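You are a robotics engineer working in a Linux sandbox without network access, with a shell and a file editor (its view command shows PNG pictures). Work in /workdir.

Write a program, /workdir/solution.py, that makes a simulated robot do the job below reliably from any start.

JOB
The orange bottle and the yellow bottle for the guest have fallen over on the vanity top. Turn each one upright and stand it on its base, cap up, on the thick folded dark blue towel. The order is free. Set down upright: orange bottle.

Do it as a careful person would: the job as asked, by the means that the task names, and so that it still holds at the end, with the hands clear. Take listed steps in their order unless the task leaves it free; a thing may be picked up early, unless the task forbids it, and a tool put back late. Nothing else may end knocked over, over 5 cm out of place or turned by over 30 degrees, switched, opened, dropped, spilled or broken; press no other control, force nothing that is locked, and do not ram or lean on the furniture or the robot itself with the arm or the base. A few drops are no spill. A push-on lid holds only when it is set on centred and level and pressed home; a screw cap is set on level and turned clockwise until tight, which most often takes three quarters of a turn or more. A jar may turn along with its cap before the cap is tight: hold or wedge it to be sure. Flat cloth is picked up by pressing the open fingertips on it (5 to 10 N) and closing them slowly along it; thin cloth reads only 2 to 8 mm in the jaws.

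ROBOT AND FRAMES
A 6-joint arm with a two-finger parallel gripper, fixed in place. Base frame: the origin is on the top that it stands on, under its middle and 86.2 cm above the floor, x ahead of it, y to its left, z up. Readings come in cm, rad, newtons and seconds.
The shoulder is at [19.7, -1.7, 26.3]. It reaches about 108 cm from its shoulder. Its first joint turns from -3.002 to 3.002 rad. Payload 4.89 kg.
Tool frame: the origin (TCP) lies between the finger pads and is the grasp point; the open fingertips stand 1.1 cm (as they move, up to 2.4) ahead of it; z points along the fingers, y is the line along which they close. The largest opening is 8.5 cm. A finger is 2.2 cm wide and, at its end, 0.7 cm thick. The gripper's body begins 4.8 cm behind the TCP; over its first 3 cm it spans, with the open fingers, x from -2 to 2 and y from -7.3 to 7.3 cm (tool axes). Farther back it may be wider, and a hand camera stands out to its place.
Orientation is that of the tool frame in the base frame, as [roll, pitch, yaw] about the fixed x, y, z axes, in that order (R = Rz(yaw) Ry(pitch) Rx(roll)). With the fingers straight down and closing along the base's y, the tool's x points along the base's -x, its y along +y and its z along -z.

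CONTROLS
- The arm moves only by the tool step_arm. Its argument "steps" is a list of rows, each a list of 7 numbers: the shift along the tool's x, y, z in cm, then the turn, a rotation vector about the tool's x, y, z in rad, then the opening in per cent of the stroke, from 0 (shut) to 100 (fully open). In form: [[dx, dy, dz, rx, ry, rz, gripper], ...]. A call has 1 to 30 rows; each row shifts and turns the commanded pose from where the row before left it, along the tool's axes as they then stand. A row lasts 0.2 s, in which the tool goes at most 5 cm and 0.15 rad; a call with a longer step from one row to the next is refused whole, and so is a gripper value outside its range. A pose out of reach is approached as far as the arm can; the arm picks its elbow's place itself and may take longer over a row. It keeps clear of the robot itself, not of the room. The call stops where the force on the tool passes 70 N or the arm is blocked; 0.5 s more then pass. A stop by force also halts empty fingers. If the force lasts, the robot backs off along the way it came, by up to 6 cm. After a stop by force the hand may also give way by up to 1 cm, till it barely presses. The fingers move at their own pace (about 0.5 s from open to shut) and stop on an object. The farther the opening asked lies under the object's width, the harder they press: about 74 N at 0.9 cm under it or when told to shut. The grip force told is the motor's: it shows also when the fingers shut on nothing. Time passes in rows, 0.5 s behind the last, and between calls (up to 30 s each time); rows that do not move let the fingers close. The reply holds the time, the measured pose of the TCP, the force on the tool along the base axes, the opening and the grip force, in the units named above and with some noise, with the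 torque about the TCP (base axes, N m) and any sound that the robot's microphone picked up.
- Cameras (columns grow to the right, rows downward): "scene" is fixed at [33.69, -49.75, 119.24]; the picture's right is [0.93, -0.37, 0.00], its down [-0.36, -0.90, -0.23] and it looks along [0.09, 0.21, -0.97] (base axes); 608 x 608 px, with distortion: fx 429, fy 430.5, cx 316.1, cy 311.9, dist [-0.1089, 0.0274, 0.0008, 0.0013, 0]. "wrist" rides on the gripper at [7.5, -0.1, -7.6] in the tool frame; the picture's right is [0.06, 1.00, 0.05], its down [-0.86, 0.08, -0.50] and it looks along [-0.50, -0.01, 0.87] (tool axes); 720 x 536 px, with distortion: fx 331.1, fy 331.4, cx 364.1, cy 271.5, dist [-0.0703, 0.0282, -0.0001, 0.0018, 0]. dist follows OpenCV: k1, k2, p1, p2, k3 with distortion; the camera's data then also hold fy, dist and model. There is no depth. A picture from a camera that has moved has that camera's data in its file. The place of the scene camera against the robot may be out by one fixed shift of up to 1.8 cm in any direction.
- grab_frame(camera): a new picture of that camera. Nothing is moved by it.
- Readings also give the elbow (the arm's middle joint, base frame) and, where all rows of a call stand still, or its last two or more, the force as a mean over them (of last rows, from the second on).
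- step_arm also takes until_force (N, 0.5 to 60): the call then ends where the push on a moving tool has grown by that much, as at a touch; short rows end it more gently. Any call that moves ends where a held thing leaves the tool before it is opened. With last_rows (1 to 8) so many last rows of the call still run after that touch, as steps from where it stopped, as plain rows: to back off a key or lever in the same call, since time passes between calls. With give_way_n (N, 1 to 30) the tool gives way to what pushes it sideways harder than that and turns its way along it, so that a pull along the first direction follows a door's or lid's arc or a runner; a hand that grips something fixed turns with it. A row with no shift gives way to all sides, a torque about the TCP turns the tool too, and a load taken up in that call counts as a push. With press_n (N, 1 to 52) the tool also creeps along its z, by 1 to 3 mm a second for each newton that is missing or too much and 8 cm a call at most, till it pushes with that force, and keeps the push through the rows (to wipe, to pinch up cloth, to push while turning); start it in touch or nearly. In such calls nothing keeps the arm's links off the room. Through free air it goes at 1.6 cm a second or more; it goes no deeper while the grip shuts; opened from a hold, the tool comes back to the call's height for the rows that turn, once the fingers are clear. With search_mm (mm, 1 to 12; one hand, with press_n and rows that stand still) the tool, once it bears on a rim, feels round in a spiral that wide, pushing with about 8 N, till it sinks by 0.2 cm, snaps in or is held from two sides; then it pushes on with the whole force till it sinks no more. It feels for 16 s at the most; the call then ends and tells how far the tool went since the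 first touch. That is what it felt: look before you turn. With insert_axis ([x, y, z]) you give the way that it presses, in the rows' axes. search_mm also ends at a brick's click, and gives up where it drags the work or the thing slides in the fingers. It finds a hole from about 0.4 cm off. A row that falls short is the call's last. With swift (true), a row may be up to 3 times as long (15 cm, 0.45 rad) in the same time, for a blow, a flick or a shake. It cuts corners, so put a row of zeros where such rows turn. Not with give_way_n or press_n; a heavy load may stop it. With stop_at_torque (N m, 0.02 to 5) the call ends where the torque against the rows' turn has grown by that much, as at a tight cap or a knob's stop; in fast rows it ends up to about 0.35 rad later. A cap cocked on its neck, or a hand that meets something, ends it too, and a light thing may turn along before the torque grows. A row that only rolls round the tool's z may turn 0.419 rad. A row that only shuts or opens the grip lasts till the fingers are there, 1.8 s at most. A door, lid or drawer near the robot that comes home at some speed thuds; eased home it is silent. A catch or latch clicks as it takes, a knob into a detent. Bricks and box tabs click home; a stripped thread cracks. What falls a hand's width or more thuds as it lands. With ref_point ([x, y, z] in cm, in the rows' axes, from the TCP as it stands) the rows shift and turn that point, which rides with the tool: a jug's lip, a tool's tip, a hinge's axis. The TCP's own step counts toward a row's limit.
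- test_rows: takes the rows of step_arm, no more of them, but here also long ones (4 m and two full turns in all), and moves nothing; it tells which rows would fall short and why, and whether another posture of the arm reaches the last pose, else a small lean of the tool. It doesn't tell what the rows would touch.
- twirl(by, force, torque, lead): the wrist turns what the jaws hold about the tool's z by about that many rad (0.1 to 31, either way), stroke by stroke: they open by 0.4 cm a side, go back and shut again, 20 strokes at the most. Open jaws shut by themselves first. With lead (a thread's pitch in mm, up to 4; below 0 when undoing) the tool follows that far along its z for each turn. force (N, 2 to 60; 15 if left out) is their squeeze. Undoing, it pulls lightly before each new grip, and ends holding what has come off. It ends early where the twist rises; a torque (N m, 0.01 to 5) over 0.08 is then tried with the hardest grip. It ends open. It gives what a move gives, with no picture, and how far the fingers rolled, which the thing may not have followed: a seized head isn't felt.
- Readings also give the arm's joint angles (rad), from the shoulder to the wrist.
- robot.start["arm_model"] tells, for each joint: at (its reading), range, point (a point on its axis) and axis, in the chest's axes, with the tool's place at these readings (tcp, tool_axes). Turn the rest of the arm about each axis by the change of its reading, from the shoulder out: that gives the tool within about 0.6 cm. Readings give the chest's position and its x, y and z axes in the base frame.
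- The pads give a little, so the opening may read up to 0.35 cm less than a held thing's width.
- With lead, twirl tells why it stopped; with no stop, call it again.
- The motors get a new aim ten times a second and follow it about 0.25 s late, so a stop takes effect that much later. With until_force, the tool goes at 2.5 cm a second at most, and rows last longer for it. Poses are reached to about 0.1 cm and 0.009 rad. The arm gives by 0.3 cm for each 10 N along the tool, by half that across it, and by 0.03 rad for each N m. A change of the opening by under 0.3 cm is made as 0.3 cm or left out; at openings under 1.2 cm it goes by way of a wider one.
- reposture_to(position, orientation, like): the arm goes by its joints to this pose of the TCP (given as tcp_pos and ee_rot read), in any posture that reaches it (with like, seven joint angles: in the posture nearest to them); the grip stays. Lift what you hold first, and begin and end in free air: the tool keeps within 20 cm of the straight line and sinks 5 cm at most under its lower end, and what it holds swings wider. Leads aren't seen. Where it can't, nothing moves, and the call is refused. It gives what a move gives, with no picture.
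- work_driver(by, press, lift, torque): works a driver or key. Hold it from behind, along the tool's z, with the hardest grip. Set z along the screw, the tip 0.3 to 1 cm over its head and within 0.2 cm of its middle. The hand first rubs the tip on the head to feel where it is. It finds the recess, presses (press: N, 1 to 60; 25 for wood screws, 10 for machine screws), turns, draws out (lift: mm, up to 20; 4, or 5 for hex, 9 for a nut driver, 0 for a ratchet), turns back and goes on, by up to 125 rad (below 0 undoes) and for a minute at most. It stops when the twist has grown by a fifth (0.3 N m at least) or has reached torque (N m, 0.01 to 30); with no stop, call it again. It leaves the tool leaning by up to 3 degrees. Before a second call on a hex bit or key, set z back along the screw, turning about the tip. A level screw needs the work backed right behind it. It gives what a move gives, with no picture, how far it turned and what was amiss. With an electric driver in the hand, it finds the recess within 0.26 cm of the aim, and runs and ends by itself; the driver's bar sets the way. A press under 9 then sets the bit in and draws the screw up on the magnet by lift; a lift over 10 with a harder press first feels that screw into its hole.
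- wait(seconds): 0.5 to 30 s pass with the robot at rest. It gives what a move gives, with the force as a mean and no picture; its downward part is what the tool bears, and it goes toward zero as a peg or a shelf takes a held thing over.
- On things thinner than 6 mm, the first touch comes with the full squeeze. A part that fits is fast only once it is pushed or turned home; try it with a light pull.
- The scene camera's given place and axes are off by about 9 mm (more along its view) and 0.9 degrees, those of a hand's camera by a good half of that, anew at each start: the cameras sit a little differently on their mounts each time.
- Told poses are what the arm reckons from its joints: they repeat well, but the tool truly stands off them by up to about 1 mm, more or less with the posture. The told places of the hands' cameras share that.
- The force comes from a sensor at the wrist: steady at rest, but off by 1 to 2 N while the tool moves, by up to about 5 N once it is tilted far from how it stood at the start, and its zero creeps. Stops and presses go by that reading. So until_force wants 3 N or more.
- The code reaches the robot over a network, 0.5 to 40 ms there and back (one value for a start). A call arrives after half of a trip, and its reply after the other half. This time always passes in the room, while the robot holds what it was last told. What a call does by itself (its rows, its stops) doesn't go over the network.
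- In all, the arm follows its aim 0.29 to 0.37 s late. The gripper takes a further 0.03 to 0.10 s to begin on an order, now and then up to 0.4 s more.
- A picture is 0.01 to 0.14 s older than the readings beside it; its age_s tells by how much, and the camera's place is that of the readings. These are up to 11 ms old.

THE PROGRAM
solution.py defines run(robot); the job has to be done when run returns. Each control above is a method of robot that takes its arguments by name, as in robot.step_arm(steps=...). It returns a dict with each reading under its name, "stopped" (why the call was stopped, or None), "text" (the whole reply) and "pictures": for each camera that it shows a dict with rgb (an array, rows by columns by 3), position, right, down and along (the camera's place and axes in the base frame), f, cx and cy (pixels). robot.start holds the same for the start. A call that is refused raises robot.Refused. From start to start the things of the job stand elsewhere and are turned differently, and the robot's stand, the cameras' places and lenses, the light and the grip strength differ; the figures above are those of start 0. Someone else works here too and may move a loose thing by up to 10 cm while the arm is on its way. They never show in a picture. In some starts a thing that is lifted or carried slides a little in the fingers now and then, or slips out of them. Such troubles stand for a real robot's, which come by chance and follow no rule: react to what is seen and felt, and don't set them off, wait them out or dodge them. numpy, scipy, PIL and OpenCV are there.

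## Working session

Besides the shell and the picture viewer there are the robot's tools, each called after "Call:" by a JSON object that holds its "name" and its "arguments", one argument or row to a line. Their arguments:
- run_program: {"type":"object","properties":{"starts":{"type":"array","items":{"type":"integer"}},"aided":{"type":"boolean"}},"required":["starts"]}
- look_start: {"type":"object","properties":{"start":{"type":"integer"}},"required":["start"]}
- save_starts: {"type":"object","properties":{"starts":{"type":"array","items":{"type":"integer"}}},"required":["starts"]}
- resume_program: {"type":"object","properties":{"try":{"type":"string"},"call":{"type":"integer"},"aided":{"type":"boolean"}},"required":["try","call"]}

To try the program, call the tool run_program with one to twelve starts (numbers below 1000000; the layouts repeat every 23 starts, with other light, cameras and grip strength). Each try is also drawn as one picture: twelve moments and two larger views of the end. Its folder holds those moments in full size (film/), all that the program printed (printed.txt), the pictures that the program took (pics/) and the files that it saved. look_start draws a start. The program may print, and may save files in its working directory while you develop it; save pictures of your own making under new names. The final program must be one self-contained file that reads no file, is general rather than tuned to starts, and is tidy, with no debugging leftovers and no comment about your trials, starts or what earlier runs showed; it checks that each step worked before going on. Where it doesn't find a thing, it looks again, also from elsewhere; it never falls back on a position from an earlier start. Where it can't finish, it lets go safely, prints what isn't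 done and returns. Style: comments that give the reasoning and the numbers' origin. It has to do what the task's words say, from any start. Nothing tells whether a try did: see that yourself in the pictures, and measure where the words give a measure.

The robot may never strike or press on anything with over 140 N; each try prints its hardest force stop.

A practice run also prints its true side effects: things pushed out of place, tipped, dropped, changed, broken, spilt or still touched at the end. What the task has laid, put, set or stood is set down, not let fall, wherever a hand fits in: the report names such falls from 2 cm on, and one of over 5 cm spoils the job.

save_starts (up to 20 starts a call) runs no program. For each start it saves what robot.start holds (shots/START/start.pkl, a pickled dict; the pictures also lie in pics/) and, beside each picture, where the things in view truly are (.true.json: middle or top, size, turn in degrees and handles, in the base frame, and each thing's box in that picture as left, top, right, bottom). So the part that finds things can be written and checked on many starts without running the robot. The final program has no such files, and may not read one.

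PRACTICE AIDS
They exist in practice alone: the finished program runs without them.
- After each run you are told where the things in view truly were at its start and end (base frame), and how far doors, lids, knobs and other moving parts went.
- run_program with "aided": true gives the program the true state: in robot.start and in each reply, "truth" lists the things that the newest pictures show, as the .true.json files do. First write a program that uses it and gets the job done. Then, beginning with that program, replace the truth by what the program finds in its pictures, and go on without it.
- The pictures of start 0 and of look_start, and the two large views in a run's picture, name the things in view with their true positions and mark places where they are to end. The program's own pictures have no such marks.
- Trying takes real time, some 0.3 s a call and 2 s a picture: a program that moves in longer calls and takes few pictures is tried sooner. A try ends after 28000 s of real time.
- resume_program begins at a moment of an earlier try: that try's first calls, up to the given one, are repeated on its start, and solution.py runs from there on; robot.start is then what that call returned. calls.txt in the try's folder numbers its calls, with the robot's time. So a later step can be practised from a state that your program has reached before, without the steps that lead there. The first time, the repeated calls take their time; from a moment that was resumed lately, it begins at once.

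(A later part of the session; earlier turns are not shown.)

View /workdir/tmp/m0.png

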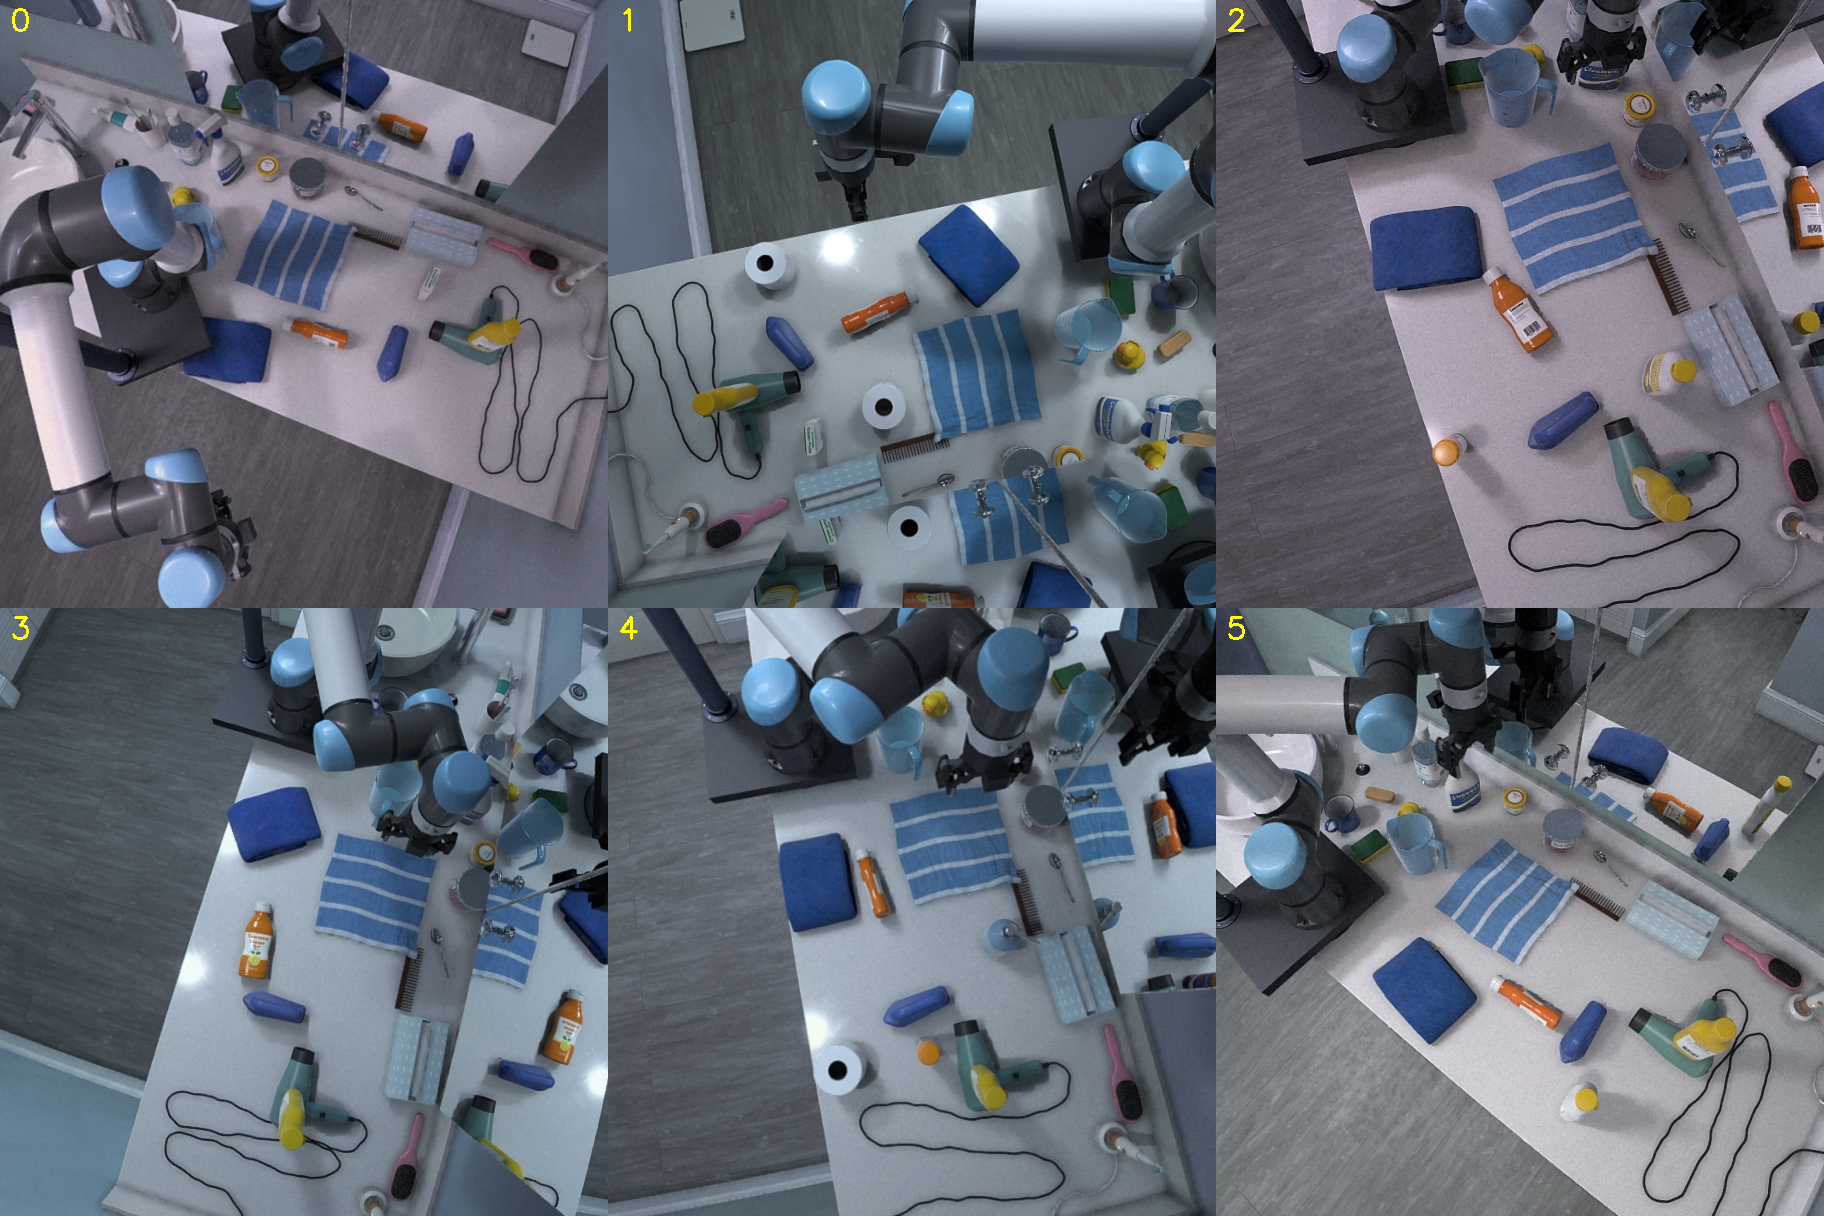

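View /workdir/tmp/m6.png

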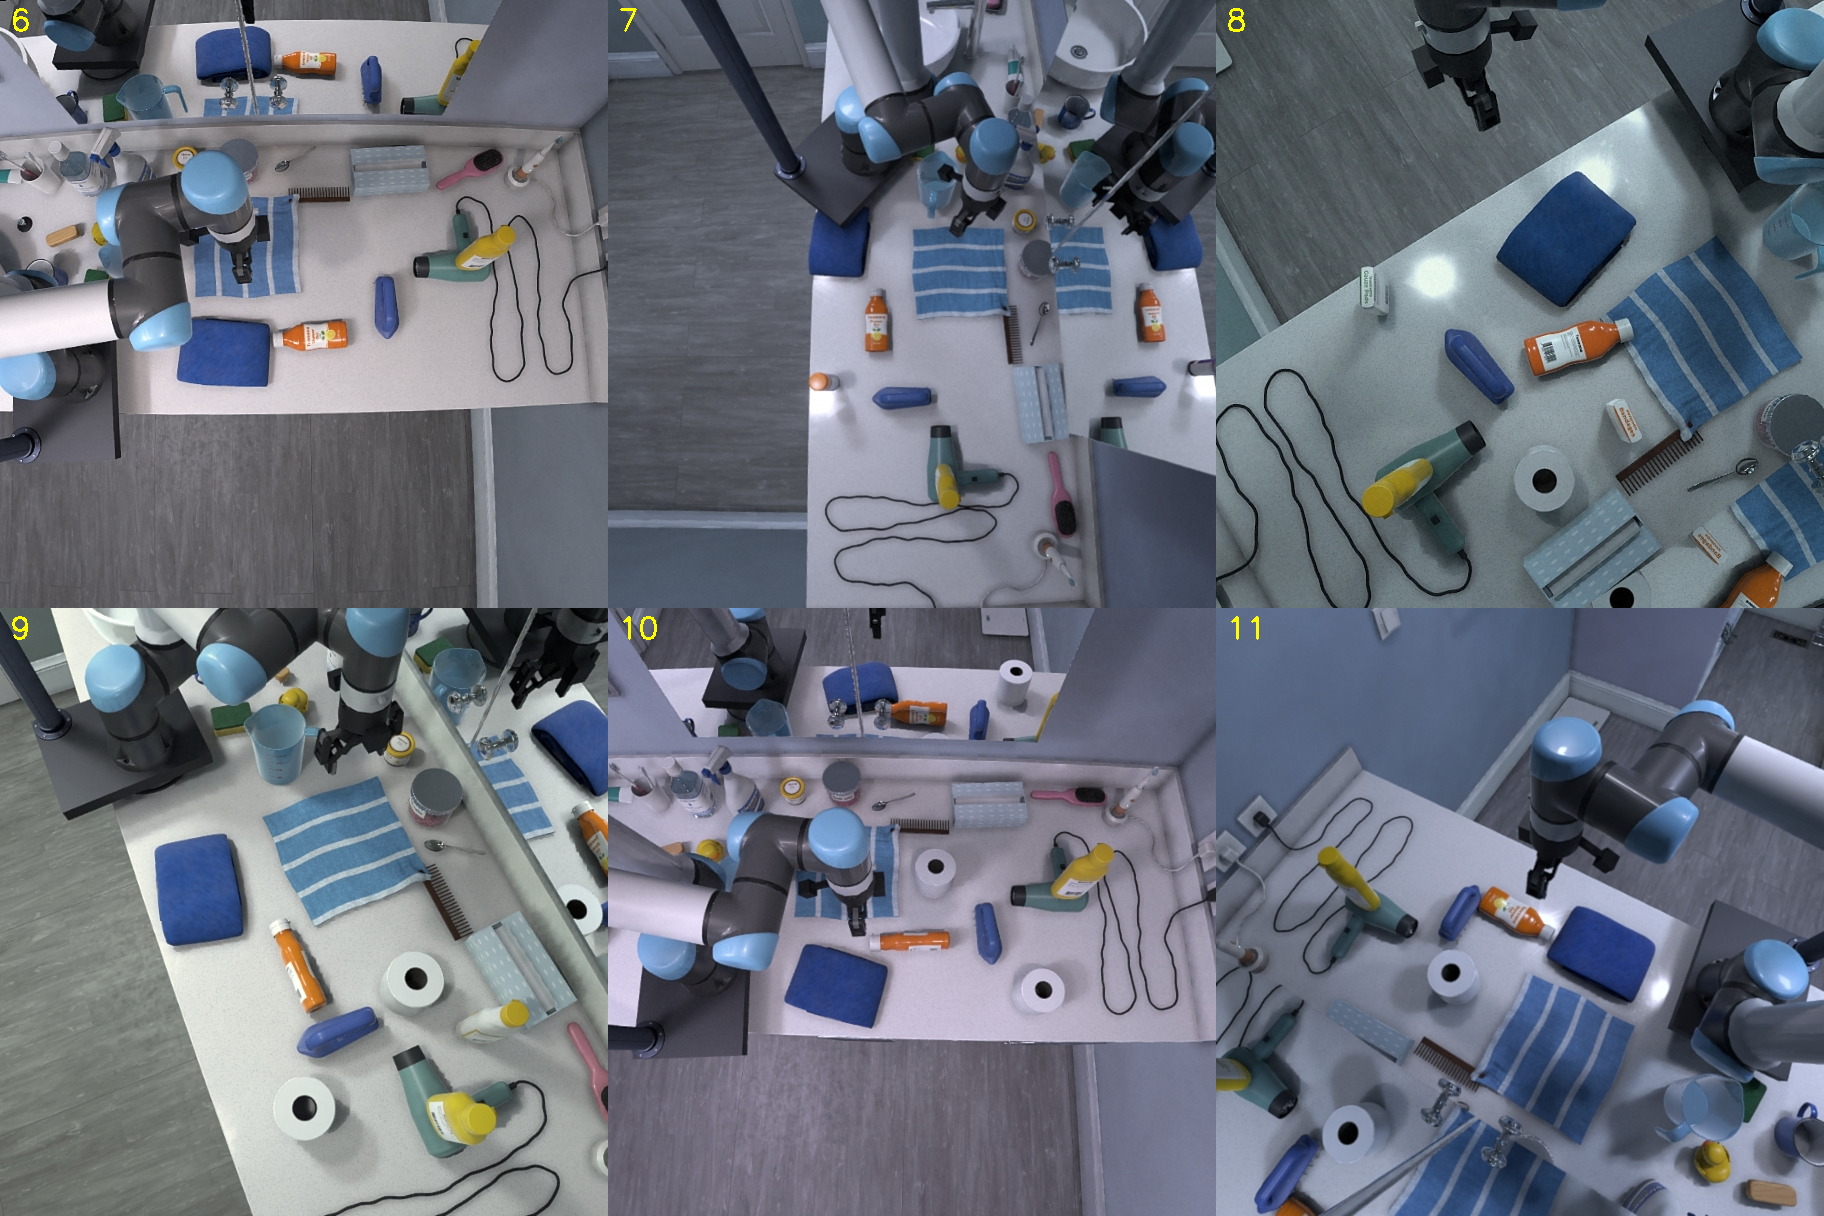

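View /workdir/tmp/m12.png

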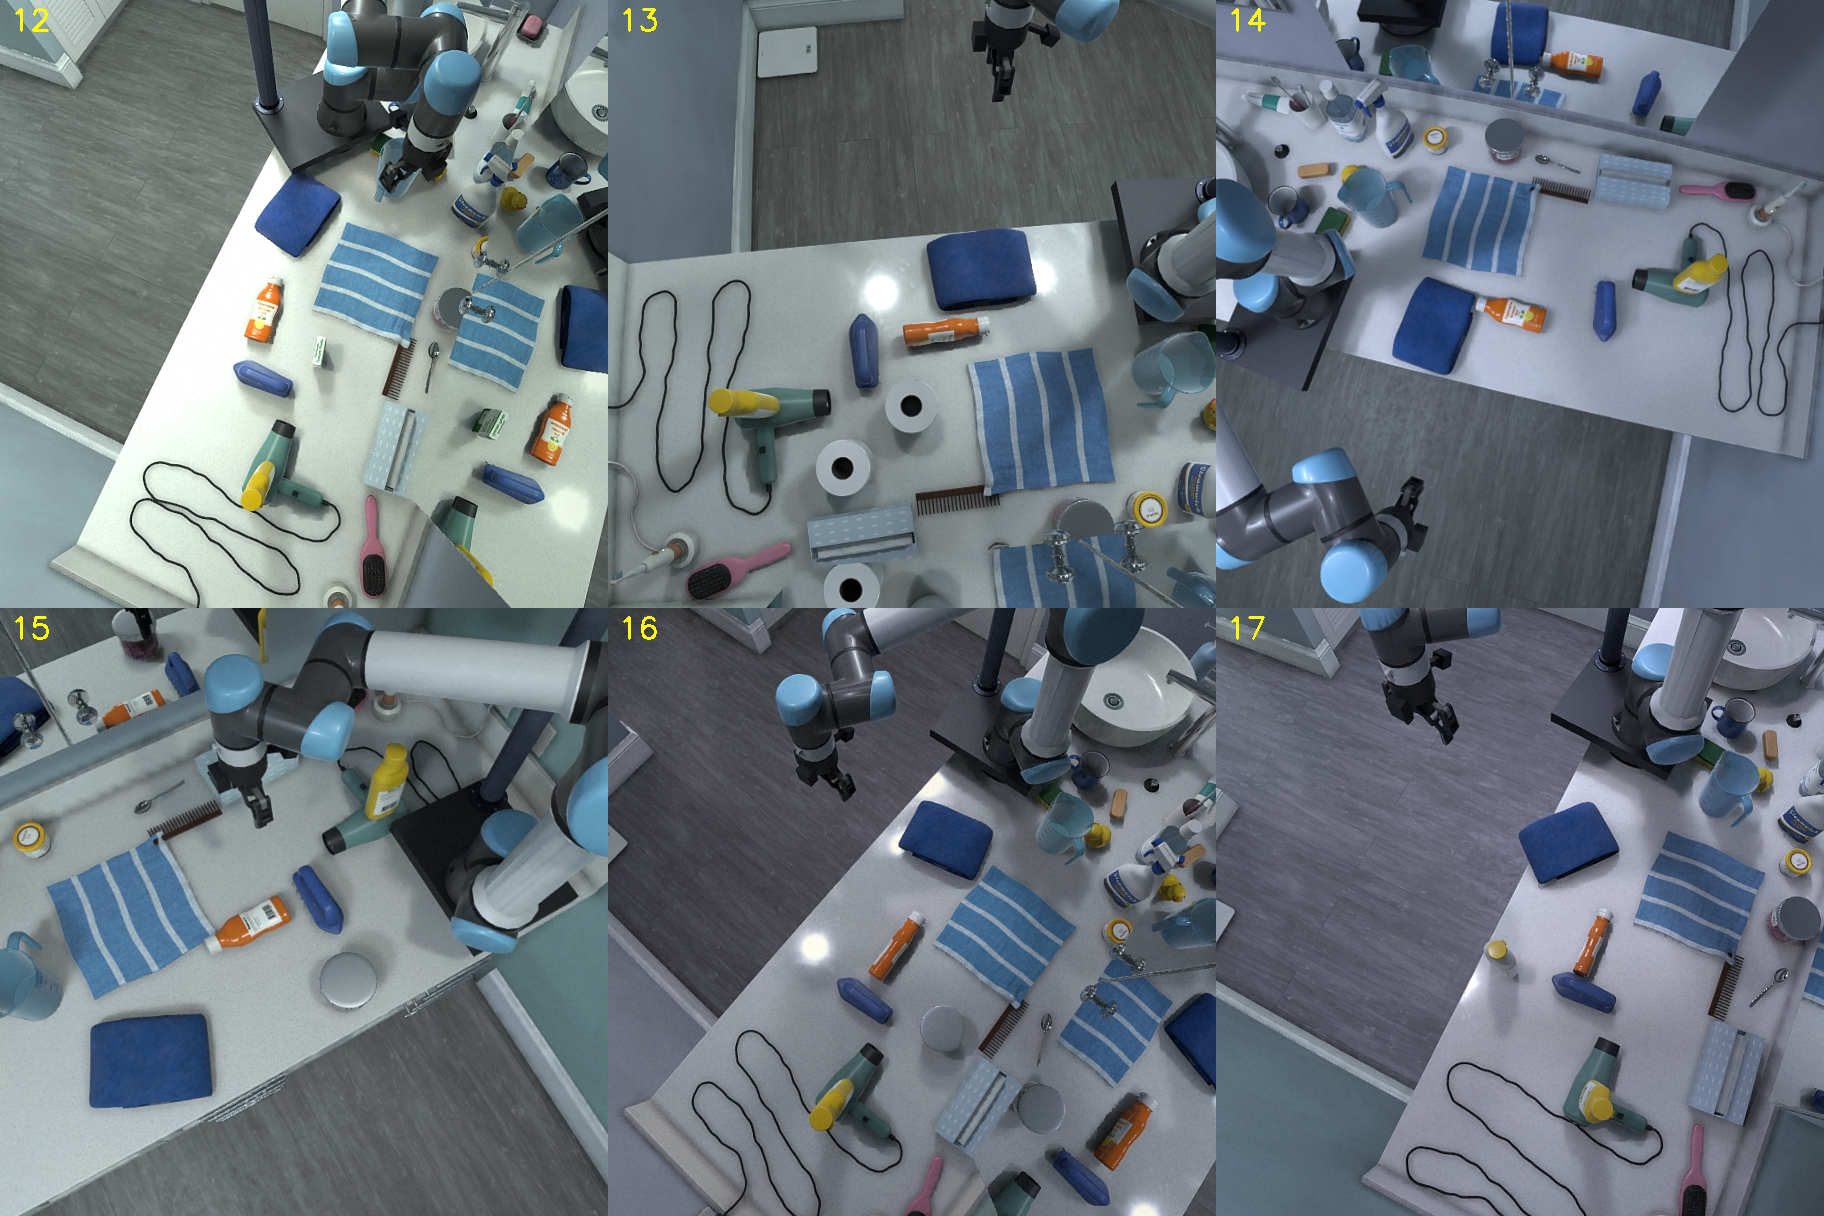

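View /workdir/tmp/m18.png

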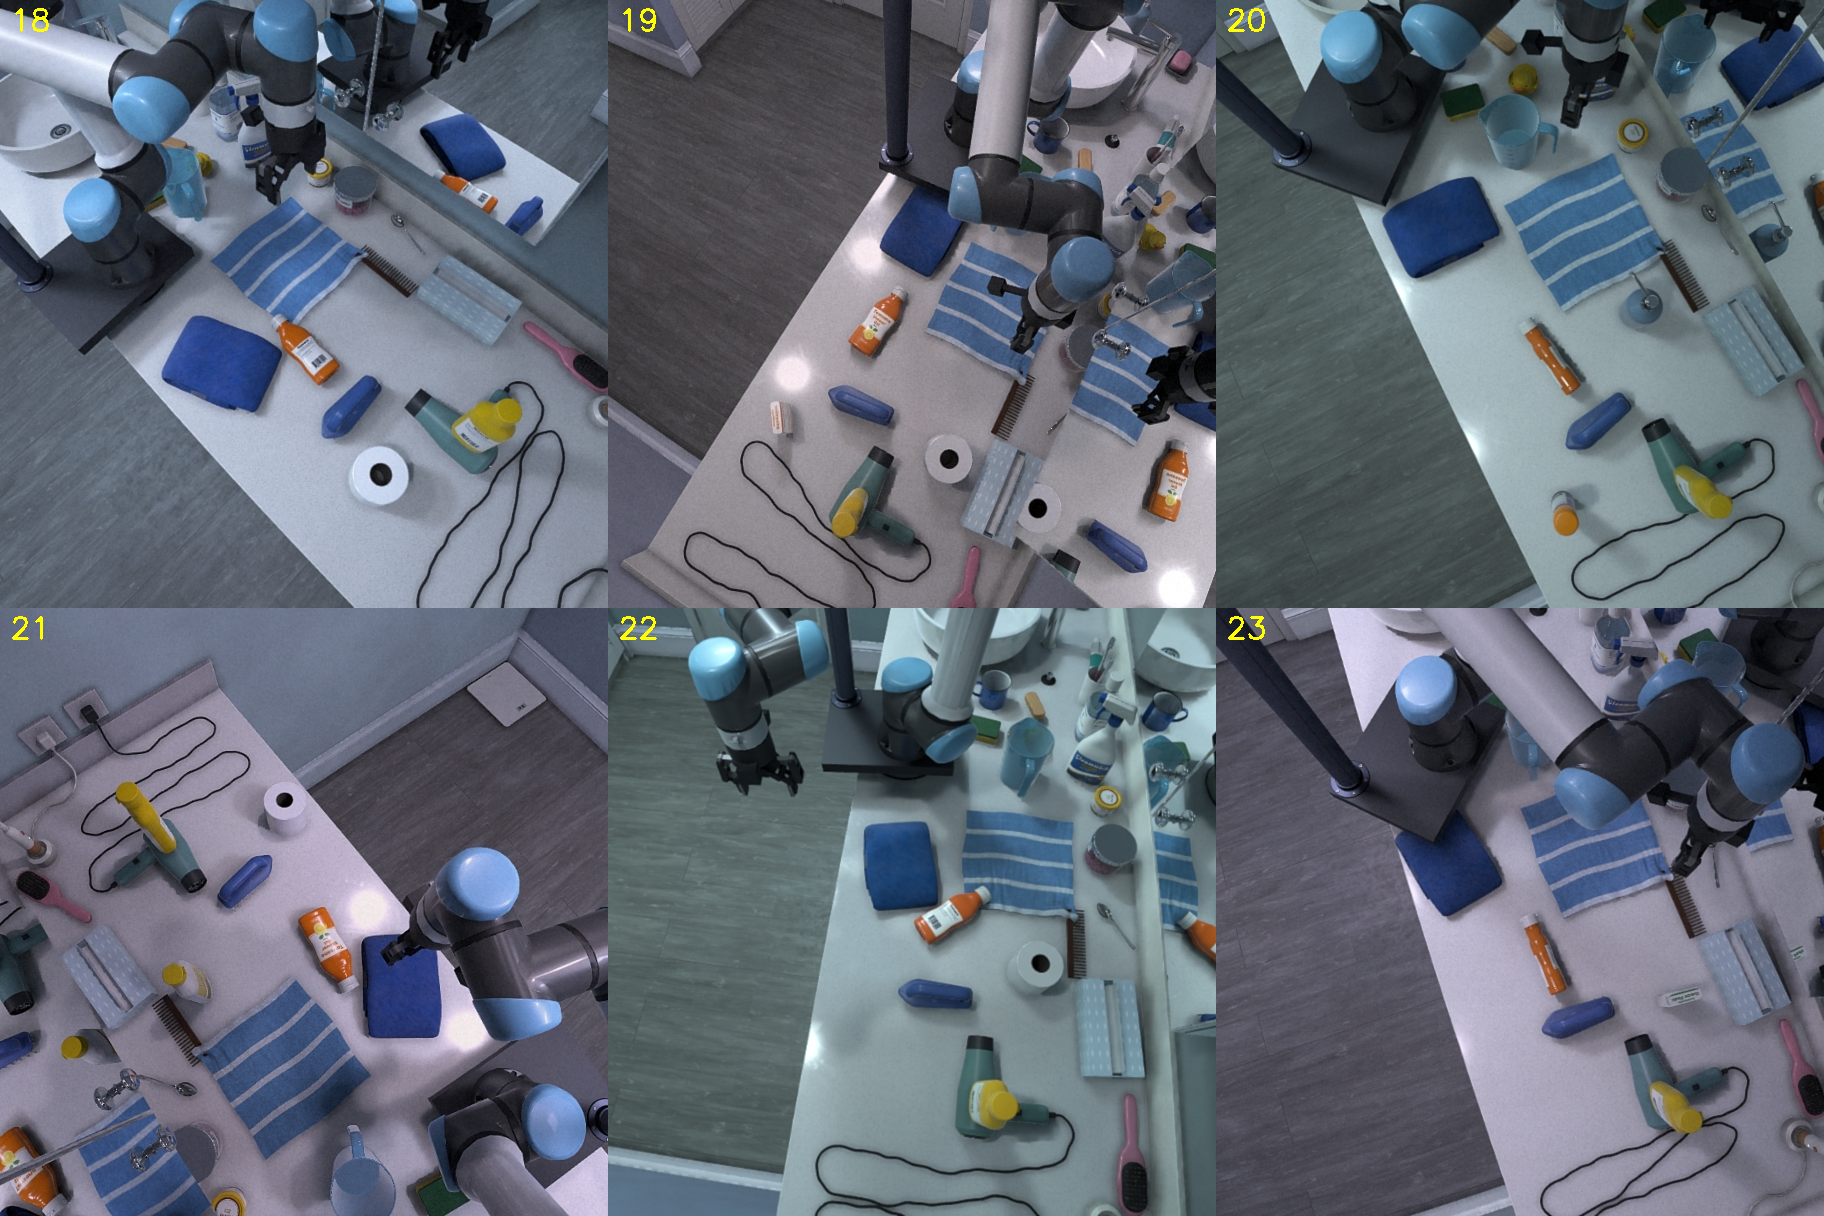

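```bash
cd /workdir; python3 -c "
import json,pickle,numpy as np
for s in range(26):
    T={}
    for c in ('scene','wrist'):
      for t in json.load(open(f'shots/{s}/pics/000_{c}.true.json'))['things']: T[t['name']]=t
    o=T['shower gel bottle'];y=T.get('junior shampoo bottle');w=T['folded hand towel']
    c=np.array(w['corners'])
    print(s,'O',o['centre'],o['size'],o['yaw'],o['foot_top_z'],'| Y',y['centre'],y['size'],y['yaw'],y['tilt'],y['foot_top_z'][0],'r=%.0f'%np.hypot(y['centre'][0]-6,y['centre'][1]),'| T',w['centre'],w['top_z'],'%.1f %.1f'%(np.linalg.norm(c[0]-c[1]),np.linalg.norm(c[0]-c[3])))
"
```

```text
0 O [42.6, -27.9, 3.1] [6.7, 4.1, 17.2] -129.0 [-0.4, 6.7] | Y [81.6, -48.3, 17.5] [7.4, 4.3, 19.1] 136.0 0 7.9 r=90 | T [17.4, -22.4, 2.3] 5.2 23.7 16.8
1 O [64.0, 16.8, 3.0] [7.1, 4.4, 18.2] 104.0 [-0.7, 6.8] | Y [98.0, 31.3, 17.5] [7.9, 4.6, 20.2] -177.0 0 7.4 r=97 | T [39.2, 5.9, 2.0] 4.7 16.3 23.1
2 O [58.0, 18.3, 1.7] [7.5, 4.6, 19.4] -68.0 [-0.8, 4.1] | Y [100.4, 35.1, 18.7] [8.4, 4.9, 21.5] -174.0 0 7.9 r=101 | T [38.9, 0.6, 1.9] 5.0 25.5 18.0
3 O [69.9, 11.8, 2.3] [7.5, 4.7, 19.5] 101.0 [-0.2, 4.8] | Y [105.6, 33.8, 19.1] [8.4, 4.9, 21.6] -177.0 0 8.3 r=105 | T [36.6, 4.9, 2.5] 5.5 17.3 24.6
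4 O [40.4, 12.0, 2.6] [6.0, 3.7, 15.6] 97.0 [-0.6, 5.9] | Y [87.2, 26.9, 16.0] [6.8, 3.9, 17.3] -179.0 0 7.4 r=86 | T [36.5, -0.8, 2.0] 4.7 22.7 15.9
5 O [57.2, 17.1, 2.6] [6.3, 3.9, 16.3] 96.0 [-0.8, 6.0] | Y [88.8, 31.7, 16.1] [7.1, 4.1, 18.1] -175.0 0 7.1 r=89 | T [37.0, 4.3, 1.8] 4.5 15.6 22.3
6 O [65.2, 4.6, 1.5] [7.1, 4.4, 18.2] 89.0 [-0.9, 3.8] | Y [107.8, 19.6, 17.7] [7.9, 4.6, 20.2] 176.0 0 7.6 r=104 | T [41.7, 2.7, 1.9] 4.8 17.2 24.4
7 O [38.8, -34.8, 1.9] [6.5, 4.0, 16.7] 41.0 [-0.2, 4.1] | Y [78.2, -54.6, 17.0] [7.2, 4.2, 18.5] 131.0 0 7.8 r=91 | T [14.6, -23.1, 2.4] 5.1 16.1 23.0
8 O [54.1, 23.2, 1.8] [7.1, 4.4, 18.3] -101.0 [-0.7, 4.3] | Y [89.7, 30.2, 17.6] [7.9, 4.6, 20.3] -175.0 0 7.4 r=89 | T [45.7, 4.9, 1.8] 4.6 23.9 16.6
9 O [65.3, 10.3, 2.7] [7.2, 4.5, 18.7] -90.0 [-1.2, 6.6] | Y [102.9, 21.3, 17.9] [8.1, 4.7, 20.7] 177.0 0 7.5 r=99 | T [39.7, -1.8, 1.7] 4.6 17.4 24.6
10 O [56.7, 5.3, 3.2] [7.7, 4.7, 19.8] 86.0 [-0.9, 7.3] | Y [98.9, 15.5, 18.9] [8.6, 5.0, 22.0] 175.0 0 7.9 r=94 | T [36.3, -4.5, 2.1] 5.0 17.6 25.0
11 O [59.9, 1.9, 1.5] [7.7, 4.7, 19.8] 85.0 [-1.1, 4.0] | Y [95.4, 18.0, 18.6] [8.6, 5.0, 22.0] 178.0 0 7.6 r=91 | T [35.6, 0.5, 1.7] 4.7 25.0 17.6
12 O [46.4, -46.8, 1.2] [7.0, 4.3, 18.0] 45.0 [-1.1, 3.5] | Y [84.6, -66.1, 17.5] [7.8, 4.5, 19.9] 129.0 0 7.5 r=103 | T [23.8, -24.9, 1.7] 4.6 17.4 24.6
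13 O [58.4, 10.3, 2.5] [7.2, 4.4, 18.4] 92.0 [-1.3, 6.4] | Y [98.3, 25.2, 17.8] [8.0, 4.6, 20.5] -178.0 0 7.6 r=96 | T [47.8, -4.5, 1.7] 4.6 25.1 17.7
14 O [59.3, 16.6, 1.2] [7.1, 4.4, 18.2] 92.0 [-1.2, 3.5] | Y [102.0, 37.9, 17.7] [7.9, 4.6, 20.2] -175.0 0 7.5 r=103 | T [40.1, 6.5, 1.6] 4.6 25.1 17.5
15 O [53.4, -17.2, 2.2] [7.0, 4.3, 18.2] 91.0 [0.0, 4.5] | Y [14.7, -26.2, 18.7] [7.9, 4.6, 20.1] 1.0 0 8.6 r=28 | T [84.8, -0.7, 2.6] 5.7 17.9 25.5
16 O [72.1, 8.5, 3.0] [7.7, 4.7, 19.8] -87.0 [-1.0, 7.1] | Y [110.0, 19.9, 18.7] [8.6, 5.0, 22.0] 177.0 0 7.7 r=106 | T [37.3, 0.8, 1.9] 4.8 17.6 24.9
17 O [60.9, 17.8, 2.6] [6.2, 3.8, 16.0] 95.0 [-0.7, 5.9] | Y [90.8, 33.7, 16.2] [6.9, 4.0, 17.7] -174.0 0 7.3 r=91 | T [40.6, -1.1, 1.9] 4.6 16.3 23.1
18 O [50.2, 13.0, 1.8] [7.0, 4.3, 18.0] -98.0 [-0.5, 4.0] | Y [89.6, 18.0, 18.0] [7.8, 4.5, 20.0] 176.0 0 8.0 r=86 | T [38.1, -1.9, 2.1] 5.1 25.1 17.5
19 O [6.7, -59.2, 1.5] [7.1, 4.4, 18.4] -10.0 [-0.8, 3.9] | Y [21.1, -100.6, 17.9] [8.0, 4.6, 20.4] 86.0 0 7.7 r=102 | T [5.9, -30.0, 1.9] 4.8 24.5 17.1
20 O [60.2, -39.2, 3.1] [6.7, 4.1, 17.2] 55.0 [-0.4, 6.6] | Y [94.7, -53.2, 17.4] [7.4, 4.3, 19.0] 138.0 0 7.9 r=103 | T [26.9, -20.3, 2.3] 5.1 16.7 23.7
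21 O [55.6, 13.2, 2.0] [7.9, 4.9, 20.3] 86.0 [-0.6, 4.6] | Y [100.2, 35.1, 19.6] [8.8, 5.1, 22.6] -174.0 0 8.3 r=101 | T [39.0, 3.2, 2.3] 5.3 18.0 25.7
22 O [52.4, 13.2, 2.0] [7.2, 4.5, 18.6] -146.0 [-0.6, 4.6] | Y [95.2, 18.1, 18.3] [8.1, 4.7, 20.7] 175.0 0 8.0 r=91 | T [39.1, -0.3, 2.1] 5.1 25.3 17.4
23 O [47.1, -32.4, 3.1] [6.7, 4.1, 17.2] 47.0 [-0.4, 6.7] | Y [81.6, -48.3, 17.5] [7.4, 4.3, 19.1] 136.0 0 7.9 r=90 | T [17.4, -22.4, 2.3] 5.2 23.7 16.8
24 O [61.5, 16.8, 3.0] [7.1, 4.4, 18.2] 96.0 [-0.7, 6.8] | Y [98.0, 31.3, 17.5] [7.9, 4.6, 20.2] -177.0 0 7.4 r=97 | T [39.2, 5.9, 2.0] 4.7 16.3 23.1
25 O [58.6, 14.1, 1.5] [7.5, 4.6, 19.4] 106.0 [-0.9, 4.0] | Y [100.4, 35.1, 18.7] [8.4, 4.9, 21.5] -174.0 0 7.9 r=101 | T [38.8, 0.6, 1.9] 5.0 25.9 18.0
```

```bash
cd /workdir; mkdir -p dev; cat > dev/base.py <<'EOF'
import numpy as np, pickle, time, os
from scipy.spatial.transform import Rotation as Rot
def unit(v):
    v=np.asarray(v,float); return v/np.linalg.norm(v)
def frame(z,xhint):
    z=unit(z); x=np.asarray(xhint,float); x=unit(x-z*(x@z)); return np.column_stack([x,np.cross(z,x),z])
class A:
    def __init__(s,robot):
        s.r=robot; s.last=robot.start; s.g=100; s.n=0
        s.truth={}
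        s.upd(robot.start)
    def upd(s,r):
        for t in r.get('truth',[]) or []:
            s.truth[t['name']]=t
        if 'tcp_pos' in r: s.last=r
        return r
    def pose(s):
        return np.array(s.last['tcp_pos'],float),Rot.from_euler('xyz',s.last['ee_rot']).as_matrix()
    def move(s,p,R=None,step=4,turn=.13,**kw):
        p0,R0=s.pose(); p=np.array(p,float)
        if R is None: R=R0
        w=Rot.from_matrix(R0.T@R).as_rotvec()
        n=int(max(1,np.ceil(np.linalg.norm(p-p0)/step),np.ceil(np.linalg.norm(w)/turn)))
        rows=[]
        for i in range(n):
            Ri=R0@Rot.from_rotvec(w*i/n).as_matrix()
            rows.append([*map(float,Ri.T@(p-p0)/n),*map(float,w/n),s.g])
        for i in range(0,n,30):
            r=s.upd(s.r.step_arm(steps=rows[i:i+30],**kw))
            if r['stopped']: break
        p1,R1=s.pose()
        print('move',np.round(p,1),'err',np.round(p1-p,2),'%.3f'%Rot.from_matrix(R1.T@R).magnitude(),'t',r['t'],r['stopped'],'F',r['ft_force'],r['ft_torque'],'w',r['gripper_width'],r['finger_force'],'q',r['joint angles'],list(r.get('pictures',{})))
        return r
    def grip(s,g,n=3):
        s.g=g
        r=s.upd(s.r.step_arm(steps=[[0,0,0,0,0,0,g]]*n))
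        print('grip',g,'t',r['t'],r['stopped'],'F',r['ft_force'],r['ft_torque'],'w',r['gripper_width'],r['finger_force'])
        return r
    def snap(s,cam='wrist'):
        r=s.upd(s.r.grab_frame(camera=cam))
        pickle.dump(dict(r),open(f'snap{s.n:02d}_{cam}.pkl','wb')); s.n+=1
        return r
EOF
cat > dev/e1.py <<'EOF'
def run(robot):
    print(os.getcwd(), dir(robot))
    a=A(robot)
    print(robot.start['truth'])
    O=np.array(a.truth['shower gel bottle']['centre']);Y=np.array(a.truth['junior shampoo bottle']['centre']);T=np.array(a.truth['folded hand towel']['centre'])
    p,R=a.pose()
    r=a.move([T[0]+8,T[1],32]); print(r['text']); print(r.keys())
    r=a.snap(); print(r['text'], r.keys())
    a.move([O[0],O[1],22]); a.snap()
    a.move([O[0]+4,O[1],12]); a.snap(); a.snap('scene')
    a.move([O[0]+4,O[1]-14,14]); a.snap()
    a.move([O[0]+18,O[1]-4,16]); a.snap()
    a.move([O[0]+4,O[1],30])
    d=unit([Y[0]-6,Y[1],0])
    R=frame([0,0,-1],-d)
    a.move(Y-d*18+[0,0,20],R); a.snap()
    R=frame(d*np.sin(.7)+[0,0,-np.cos(.7)],-d)
    a.move(Y-d*12+[0,0,20],R); a.snap(); a.snap('scene')
    a.move(Y-d*12+[0,-16,20],R); a.snap(); a.snap('scene')
    print(robot.wait(seconds=5)['text'])
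    print(robot.test_rows(steps=[[0,0,30,0,0,0,100]]))
EOF
cat dev/base.py dev/e1.py > solution.py
```

```text
(no output)
```

Call:
{"name": "run_program", "arguments": {
  "starts": [3],
  "aided": true
}}

```text
start 3: the program ran to its end; ended at 22 s after 22 calls; force stops 0; side effects: none; picture: runs/003_start3/film.png
truly, at the start (base frame, cm): shower gel bottle middle [69.9, 11.8, 2.3], turned 101.0 degrees; folded hand towel middle [36.6, 4.9, 2.5]; junior shampoo bottle middle [105.6, 33.8, 19.1], turned -177.0 degrees; face cloth middle [46.1, 38.2, 0.3], its own corners [[60.0, 54.0, 0.9], [30.9, 52.3, 0.4], [32.7, 22.8, 0.3], [61.9, 25.3, 0.4]], 100% lying open; measuring jug middle [20.5, 33.2, 7.5], turned -8.0 degrees; bath salts lid middle [37.9, 62.8, 8.3], turned 151.0 degrees; left mirror door middle [31.8, 55.4, 67.3], turned to 0.0 degrees (shut 0.0, open 105.0); bath salts jar middle [37.9, 62.8, 4.4], turned 151.0 degrees; spray bottle middle [14.1, 54.7, 14.0], turned 73.0 degrees; teaspoon middle [56.1, 60.6, 0.7], turned -144.0 degrees; lid middle [25.7, 64.0, 5.0], turned -21.0 degrees
truly, at the end (base frame, cm): shower gel bottle middle [69.9, 11.8, 2.3], turned 101.0 degrees; folded hand towel middle [36.6, 4.9, 2.5]; junior shampoo bottle middle [105.6, 33.8, 19.1], turned -177.0 degrees; junior shampoo bottle flip lid middle [105.6, 33.8, 30.5], turned to -0.0 degrees (shut 0.0, open 150.0); scrubbing brush middle [84.7, 21.7, 4.3], turned -86.0 degrees; hair dryer middle [102.1, 40.2, 3.1], turned -176.0 degrees
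truly, parts that move: left mirror door turns from 0 (shut) to 105 (open) degrees: 0 at the start, 0 to 0 on the way, 0 at the end; shower gel bottle flip lid turns from 0 (shut) to 150 (open) degrees: 0 at the start, 0 to 0 on the way, 0 at the end; junior shampoo bottle flip lid turns from 0 (shut) to 150 (open) degrees: -0 at the start, -0 to -0 on the way, -0 at the end; hair dryer switch slides from 0 (shut) to 19 (open) mm: -0 at the start, -0 to -0 on the way, -0 at the end
] w 8.53 0.1 q [-0.068, 0.922, 0.0, 0.956, 1.876, 1.573, -0.066] []
move [73.9 11.8 30. ] err [-0.14 -0.08 -0.06] 0.004 t 11.2 None F [0.1, -0.1, -0.5] [0.04, 0.02, -0.02] w 8.53 0.0 q [-0.024, 0.476, 0.0, 1.351, 1.829, 1.571, -0.024] []
move [88.6 28.  39.1] err [-1.89 -2.06 -1.28] 0.041 t 13.2 None F [-0.3, 0.4, 0.3] [-0.04, -0.04, -0.01] w 8.53 0.0 q [0.152, 1.093, 0.0, 0.056, 1.155, 1.571, -0.134] []
move [94.2 29.9 39.1] err [-0.07 -0.04  0.  ] 0.004 t 15.2 None F [-0.6, -0.5, 1.8] [-0.02, 0.08, 0.01] w 8.53 0.1 q [0.154, 0.777, 0.0, 0.93, 2.402, 1.457, -0.131] []
move [94.2 13.9 39.1] err [ 0.05 -0.02  0.08] 0.005 t 16.8 None F [-0.7, 0.0, 1.6] [-0.05, 0.1, -0.04] w 8.53 0.0 q [-0.063, 0.674, 0.0, 1.103, 2.442, 1.319, -0.3] []
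t: 22.3
tcp_pos: [94.29, 13.95, 39.14]
ee_rot: [3.138, 0.703, -2.818]
ft_force: [-1.1, 0.4, 1.8]
mean force: [-0.86, 0.4, 1.8]
ft_torque: [-0.1, 0.06, -0.09]
gripper_width: 8.53
finger_force: 0.1
joint angles: [-0.061, 0.675, 0.0, 1.103, 2.442, 1.323, -0.3]
elbow: [32.5, -0.92, 59.52]
chest position: [-0.0, -0.0, 26.31]
chest axes: [[1.0, 0.0, 0.0], [0.0, 1.0, 0.0], [0.0, 0.0, 1.0]]
{'stopped': None, 'text': 'would fall short: row 1 (row 1: joint 3 at its end (1 is at the shoulder); short by 4.1 cm and 0.0 rad; no clear posture reaches the last pose from here)', 'would fall short': 'row 1 (row 1: joint 3 at its end (1 is at the shoulder); short by 4.1 cm and 0.0 rad; no clear posture reaches the last pose from here)', 'truth': [{'name': 'shower gel bottle', 'centre': [69.9, 11.8, 2.3], 'size': [7.5, 4.7, 19.5], 'yaw': 101.0, 'tilt': 90, 'foot_top_z': [-0.2, 4.8]}, {'name': 'folded hand towel', 'centre': [36.6, 4.9, 2.5], 'corners': [[37.2, -10.1, 4.2], [50.9, 0.4, 4.2], [35.9, 19.9, 4.2], [22.2, 9.4, 4.2]], 'top_z': 5.5}, {'name': 'junior shampoo bottle', 'centre': [105.6, 33.8, 19.1], 'size': [8.4, 4.9, 21.6], 'yaw': -177.0, 'tilt': 0, 'foot_top_z': [8.3, 30.0]}, {'name': 'junior shampoo bottle flip lid', 'centre': [105.6, 33.8, 30.5], 'handles': [[105.5, 36.3, 30.1]], 'moves': 'turns', 'axis': [1.0, 0.06, 0.0], 'pivot': [105.7, 31.5, 30.1], 'now': -0.0, 'shut_open': [0.0, 150.0]}, {'name': 'scrubbing brush', 'centre': [84.7, 21.7, 4.3], 'size': [16.9, 6.5, 8.7], 'yaw': -86.0, 'tilt': 0, 'foot_top_z': [0.0, 8.7], 'handles': [[84.7, 22.7, 7.7]]}, {'name': 'hair dryer', 'centre': [102.1, 40.2, 3.1], 'size': [20.3, 22.1, 8.5], 'yaw': -176.0, 'tilt': 9, 'foot_top_z': [-2.9, 9.0], 'handles': [[106.3, 45.1, 2.3]]}], 'pictures': {}}
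```

```bash
cd /workdir; ls -R runs/003_start3 | head -70; cut -c1-600 runs/003_start3/printed.txt | head -50; cat runs/003_start3/calls.txt | cut -c1-200 | head
```

```text
runs/003_start3:
calls.txt
film
film.png
pics
printed.txt
snap00_wrist.pkl
snap01_wrist.pkl
snap02_wrist.pkl
snap03_scene.pkl
snap04_wrist.pkl
snap05_wrist.pkl
snap06_wrist.pkl
snap07_wrist.pkl
snap08_scene.pkl
snap09_wrist.pkl
snap10_scene.pkl
solution.py

runs/003_start3/film:
00_0s.png
01_6s.png
02_6s.png
03_6s.png
04_11s.png
05_11s.png
06_15s.png
07_15s.png
08_17s.png
09_22s.png
10_22s.png
11_22s.png

runs/003_start3/pics:
000_scene.json
000_scene.png
000_wrist.json
000_wrist.png
002_wrist.json
002_wrist.png
004_wrist.json
004_wrist.png
007_wrist.json
007_wrist.png
008_scene.json
008_scene.png
010_wrist.json
010_wrist.png
012_wrist.json
012_wrist.png
016_wrist.json
016_wrist.png
018_wrist.json
018_wrist.png
019_scene.json
019_scene.png
021_wrist.json
021_wrist.png
022_scene.json
022_scene.png
/workdir/runs/003_start3 ['Refused', '__class__', '__copy__', '__deepcopy__', '__delattr__', '__dict__', '__dir__', '__doc__', '__eq__', '__firstlineno__', '__format__', '__ge__', '__getattr__', '__getattribute__', '__getstate__', '__gt__', '__hash__', '__init__', '__init_subclass__', '__le__', '__lt__', '__module__', '__ne__', '__new__', '__reduce__', '__reduce_ex__', '__repr__', '__setattr__', '__sizeof__', '__static_attributes__', '__str__', '__subclasshook__', '__weakref__', '_answer', '_n', 'start']
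[{'name': 'shower gel bottle', 'centre': [69.9, 11.8, 2.3], 'size': [7.5, 4.7, 19.5], 'yaw': 101.0, 'tilt': 90, 'foot_top_z': [-0.2, 4.8]}, {'name': 'folded hand towel', 'centre': [36.6, 4.9, 2.5], 'corners': [[37.2, -10.1, 4.2], [50.9, 0.4, 4.2], [35.9, 19.9, 4.2], [22.2, 9.4, 4.2]], 'top_z': 5.5}, {'name': 'junior shampoo bottle', 'centre': [105.6, 33.8, 19.1], 'size': [8.4, 4.9, 21.6], 'yaw': -177.0, 'tilt': 0, 'foot_top_z': [8.3, 30.0]}, {'name': 'face cloth', 'centre': [46.1, 38.2, 0.3], 'corners': [[32.7, 22.8, 0.3], [61.9, 25.3, 0.4], [60.0, 54.0, 0.9], [30.9, 52.3, 0.4]], 'top_z': 1.2,
move [44.6  4.9 32. ] err [-0.13 -0.06  0.07] 0.004 t 2.5 None F [0.0, 0.5, 0.1] [-0.07, 0.0, -0.02] w 8.53 0.1 q [-0.23, -0.267, 0.0, 2.122, 1.855, 1.567, -0.23] []
t: 2.5
tcp_pos: [44.47, 4.84, 32.07]
ee_rot: [3.138, 0.0, 3.141]
ft_force: [0.0, 0.5, 0.1]
ft_torque: [-0.07, 0.0, -0.02]
gripper_width: 8.53
finger_force: 0.1
joint angles: [-0.23, -0.267, 0.0, 2.122, 1.855, 1.567, -0.23]
elbow: [-4.81, 3.18, 67.3]
joints allow a turn about the tool's z of: [3.142, -2.793]
chest position: [-0.0, -0.0, 26.31]
chest axes: [[1.0, -0.0001, 0.0], [0.0001, 1.0, 0.0], [0.0, 0.0, 1.0]]
dict_keys(['stopped', 'text', 't', 'tcp_pos', 'ee_rot', 'ft_force', 'ft_torque', 'gripper_width', 'finger_force', 'joint angles', 'elbow', "joints allow a turn about the tool's z of", 'chest position', 'chest axes', 'truth', 'pictures'])
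taken dict_keys(['stopped', 'text', 'taken', 'truth', 'pictures'])
move [69.9 11.8 22. ] err [ 0.07  0.06 -0.09] 0.007 t 4.8 None F [-0.2, 0.1, 0.4] [-0.02, -0.03, 0.01] w 8.53 0.0 q [-0.023, 0.464, 0.0, 1.588, 2.051, 1.573, -0.023] []
move [73.9 11.8 12. ] err [ 0.05 -0.08  0.04] 0.003 t 6.1 None F [-0.3, -0.1, 0.6] [0.02, -0.06, -0.01] w 8.53 0.1 q [-0.024, 0.667, 0.0, 1.546, 2.211, 1.571, -0.024] []
move [73.9 -2.2 14. ] err [-0.06 -0.01  0.08] 0.004 t 7.6 None F [0.0, 0.2, 0.7] [-0.02, -0.01, -0.02] w 8.53 0.0 q [-0.232, 0.616, 0.0, 1.573, 2.189, 1.569, -0.232] []
move [87.9  7.8 16. ] err [-0.01  0.06 -0.09] 0.005 t 9.3 None F [-0.5, 0.2, -0.4] [-0.03, -0.08, -0.02] w 8.53 0.1 q [-0.068, 0.922, 0.0, 0.956, 1.876, 1.573, -0.066] []
move [73.9 11.8 30. ] err [-0.14 -0.08 -0.06] 0.004 t 11.2 None F [0.1, -0.1, -0.5] [0.04, 0.02, -0.02] w 8.53 0.0 q [-0.024, 0.476, 0.0, 1.351, 1.829, 1.571, -0.024] []
move [88.6 28.  39.1] err [-1.89 -2.06 -1.28] 0.041 t 13.2 None F [-0.3, 0.4, 0.3] [-0.04, -0.04, -0.01] w 8.53 0.0 q [0.152, 1.093, 0.0, 0.056, 1.155, 1.571, -0.134] []
move [94.2 29.9 39.1] err [-0.07 -0.04  0.  ] 0.004 t 15.2 None F [-0.6, -0.5, 1.8] [-0.02, 0.08, 0.01] w 8.53 0.1 q [0.154, 0.777, 0.0, 0.93, 2.402, 1.457, -0.131] []
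move [94.2 13.9 39.1] err [ 0.05 -0.02  0.08] 0.005 t 16.8 None F [-0.7, 0.0, 1.6] [-0.05, 0.1, -0.04] w 8.53 0.0 q [-0.063, 0.674, 0.0, 1.103, 2.442, 1.319, -0.3] []
t: 22.3
tcp_pos: [94.29, 13.95, 39.14]
ee_rot: [3.138, 0.703, -2.818]
ft_force: [-1.1, 0.4, 1.8]
mean force: [-0.86, 0.4, 1.8]
ft_torque: [-0.1, 0.06, -0.09]
gripper_width: 8.53
finger_force: 0.1
joint angles: [-0.061, 0.675, 0.0, 1.103, 2.442, 1.323, -0.3]
elbow: [32.5, -0.92, 59.52]
chest position: [-0.0, -0.0, 26.31]
chest axes: [[1.0, 0.0, 0.0], [0.0, 1.0, 0.0], [0.0, 0.0, 1.0]]
{'stopped': None, 'text': 'would fall short: row 1 (row 1: joint 3 at its end (1 is at the shoulder); short by 4.1 cm and 0.0 rad; no clear posture reaches the last pose from here)', 'would fall short': 'row 1 (row 1: joint 3 at its end (1 is at the shoulder); short by 4.1 cm and 0.0 rad; no clear posture reaches the last pose from here)', 'truth': [{'name': 'shower gel bottle', 'centre': [69.9, 11.8, 2.3], 'size': [7.5, 4.7, 19.5], 'yaw': 101.0, 'tilt': 90, 'foot_top_z': [-0.2, 4.8]}, {'name': 'folded hand towel', 'centre': [36.6, 4.9, 2.5], 'corners': [[37.2, -10.1, 4.2], [50.9, 0.4, 4.2], [
1 2.5 s step_arm
2 2.5 s grab_frame
3 4.8 s step_arm
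4 4.8 s grab_frame
5 6.1 s step_arm
6 6.1 s grab_frame
7 6.1 s grab_frame
8 7.6 s step_arm
9 7.6 s grab_frame
10 9.3 s step_arm
```

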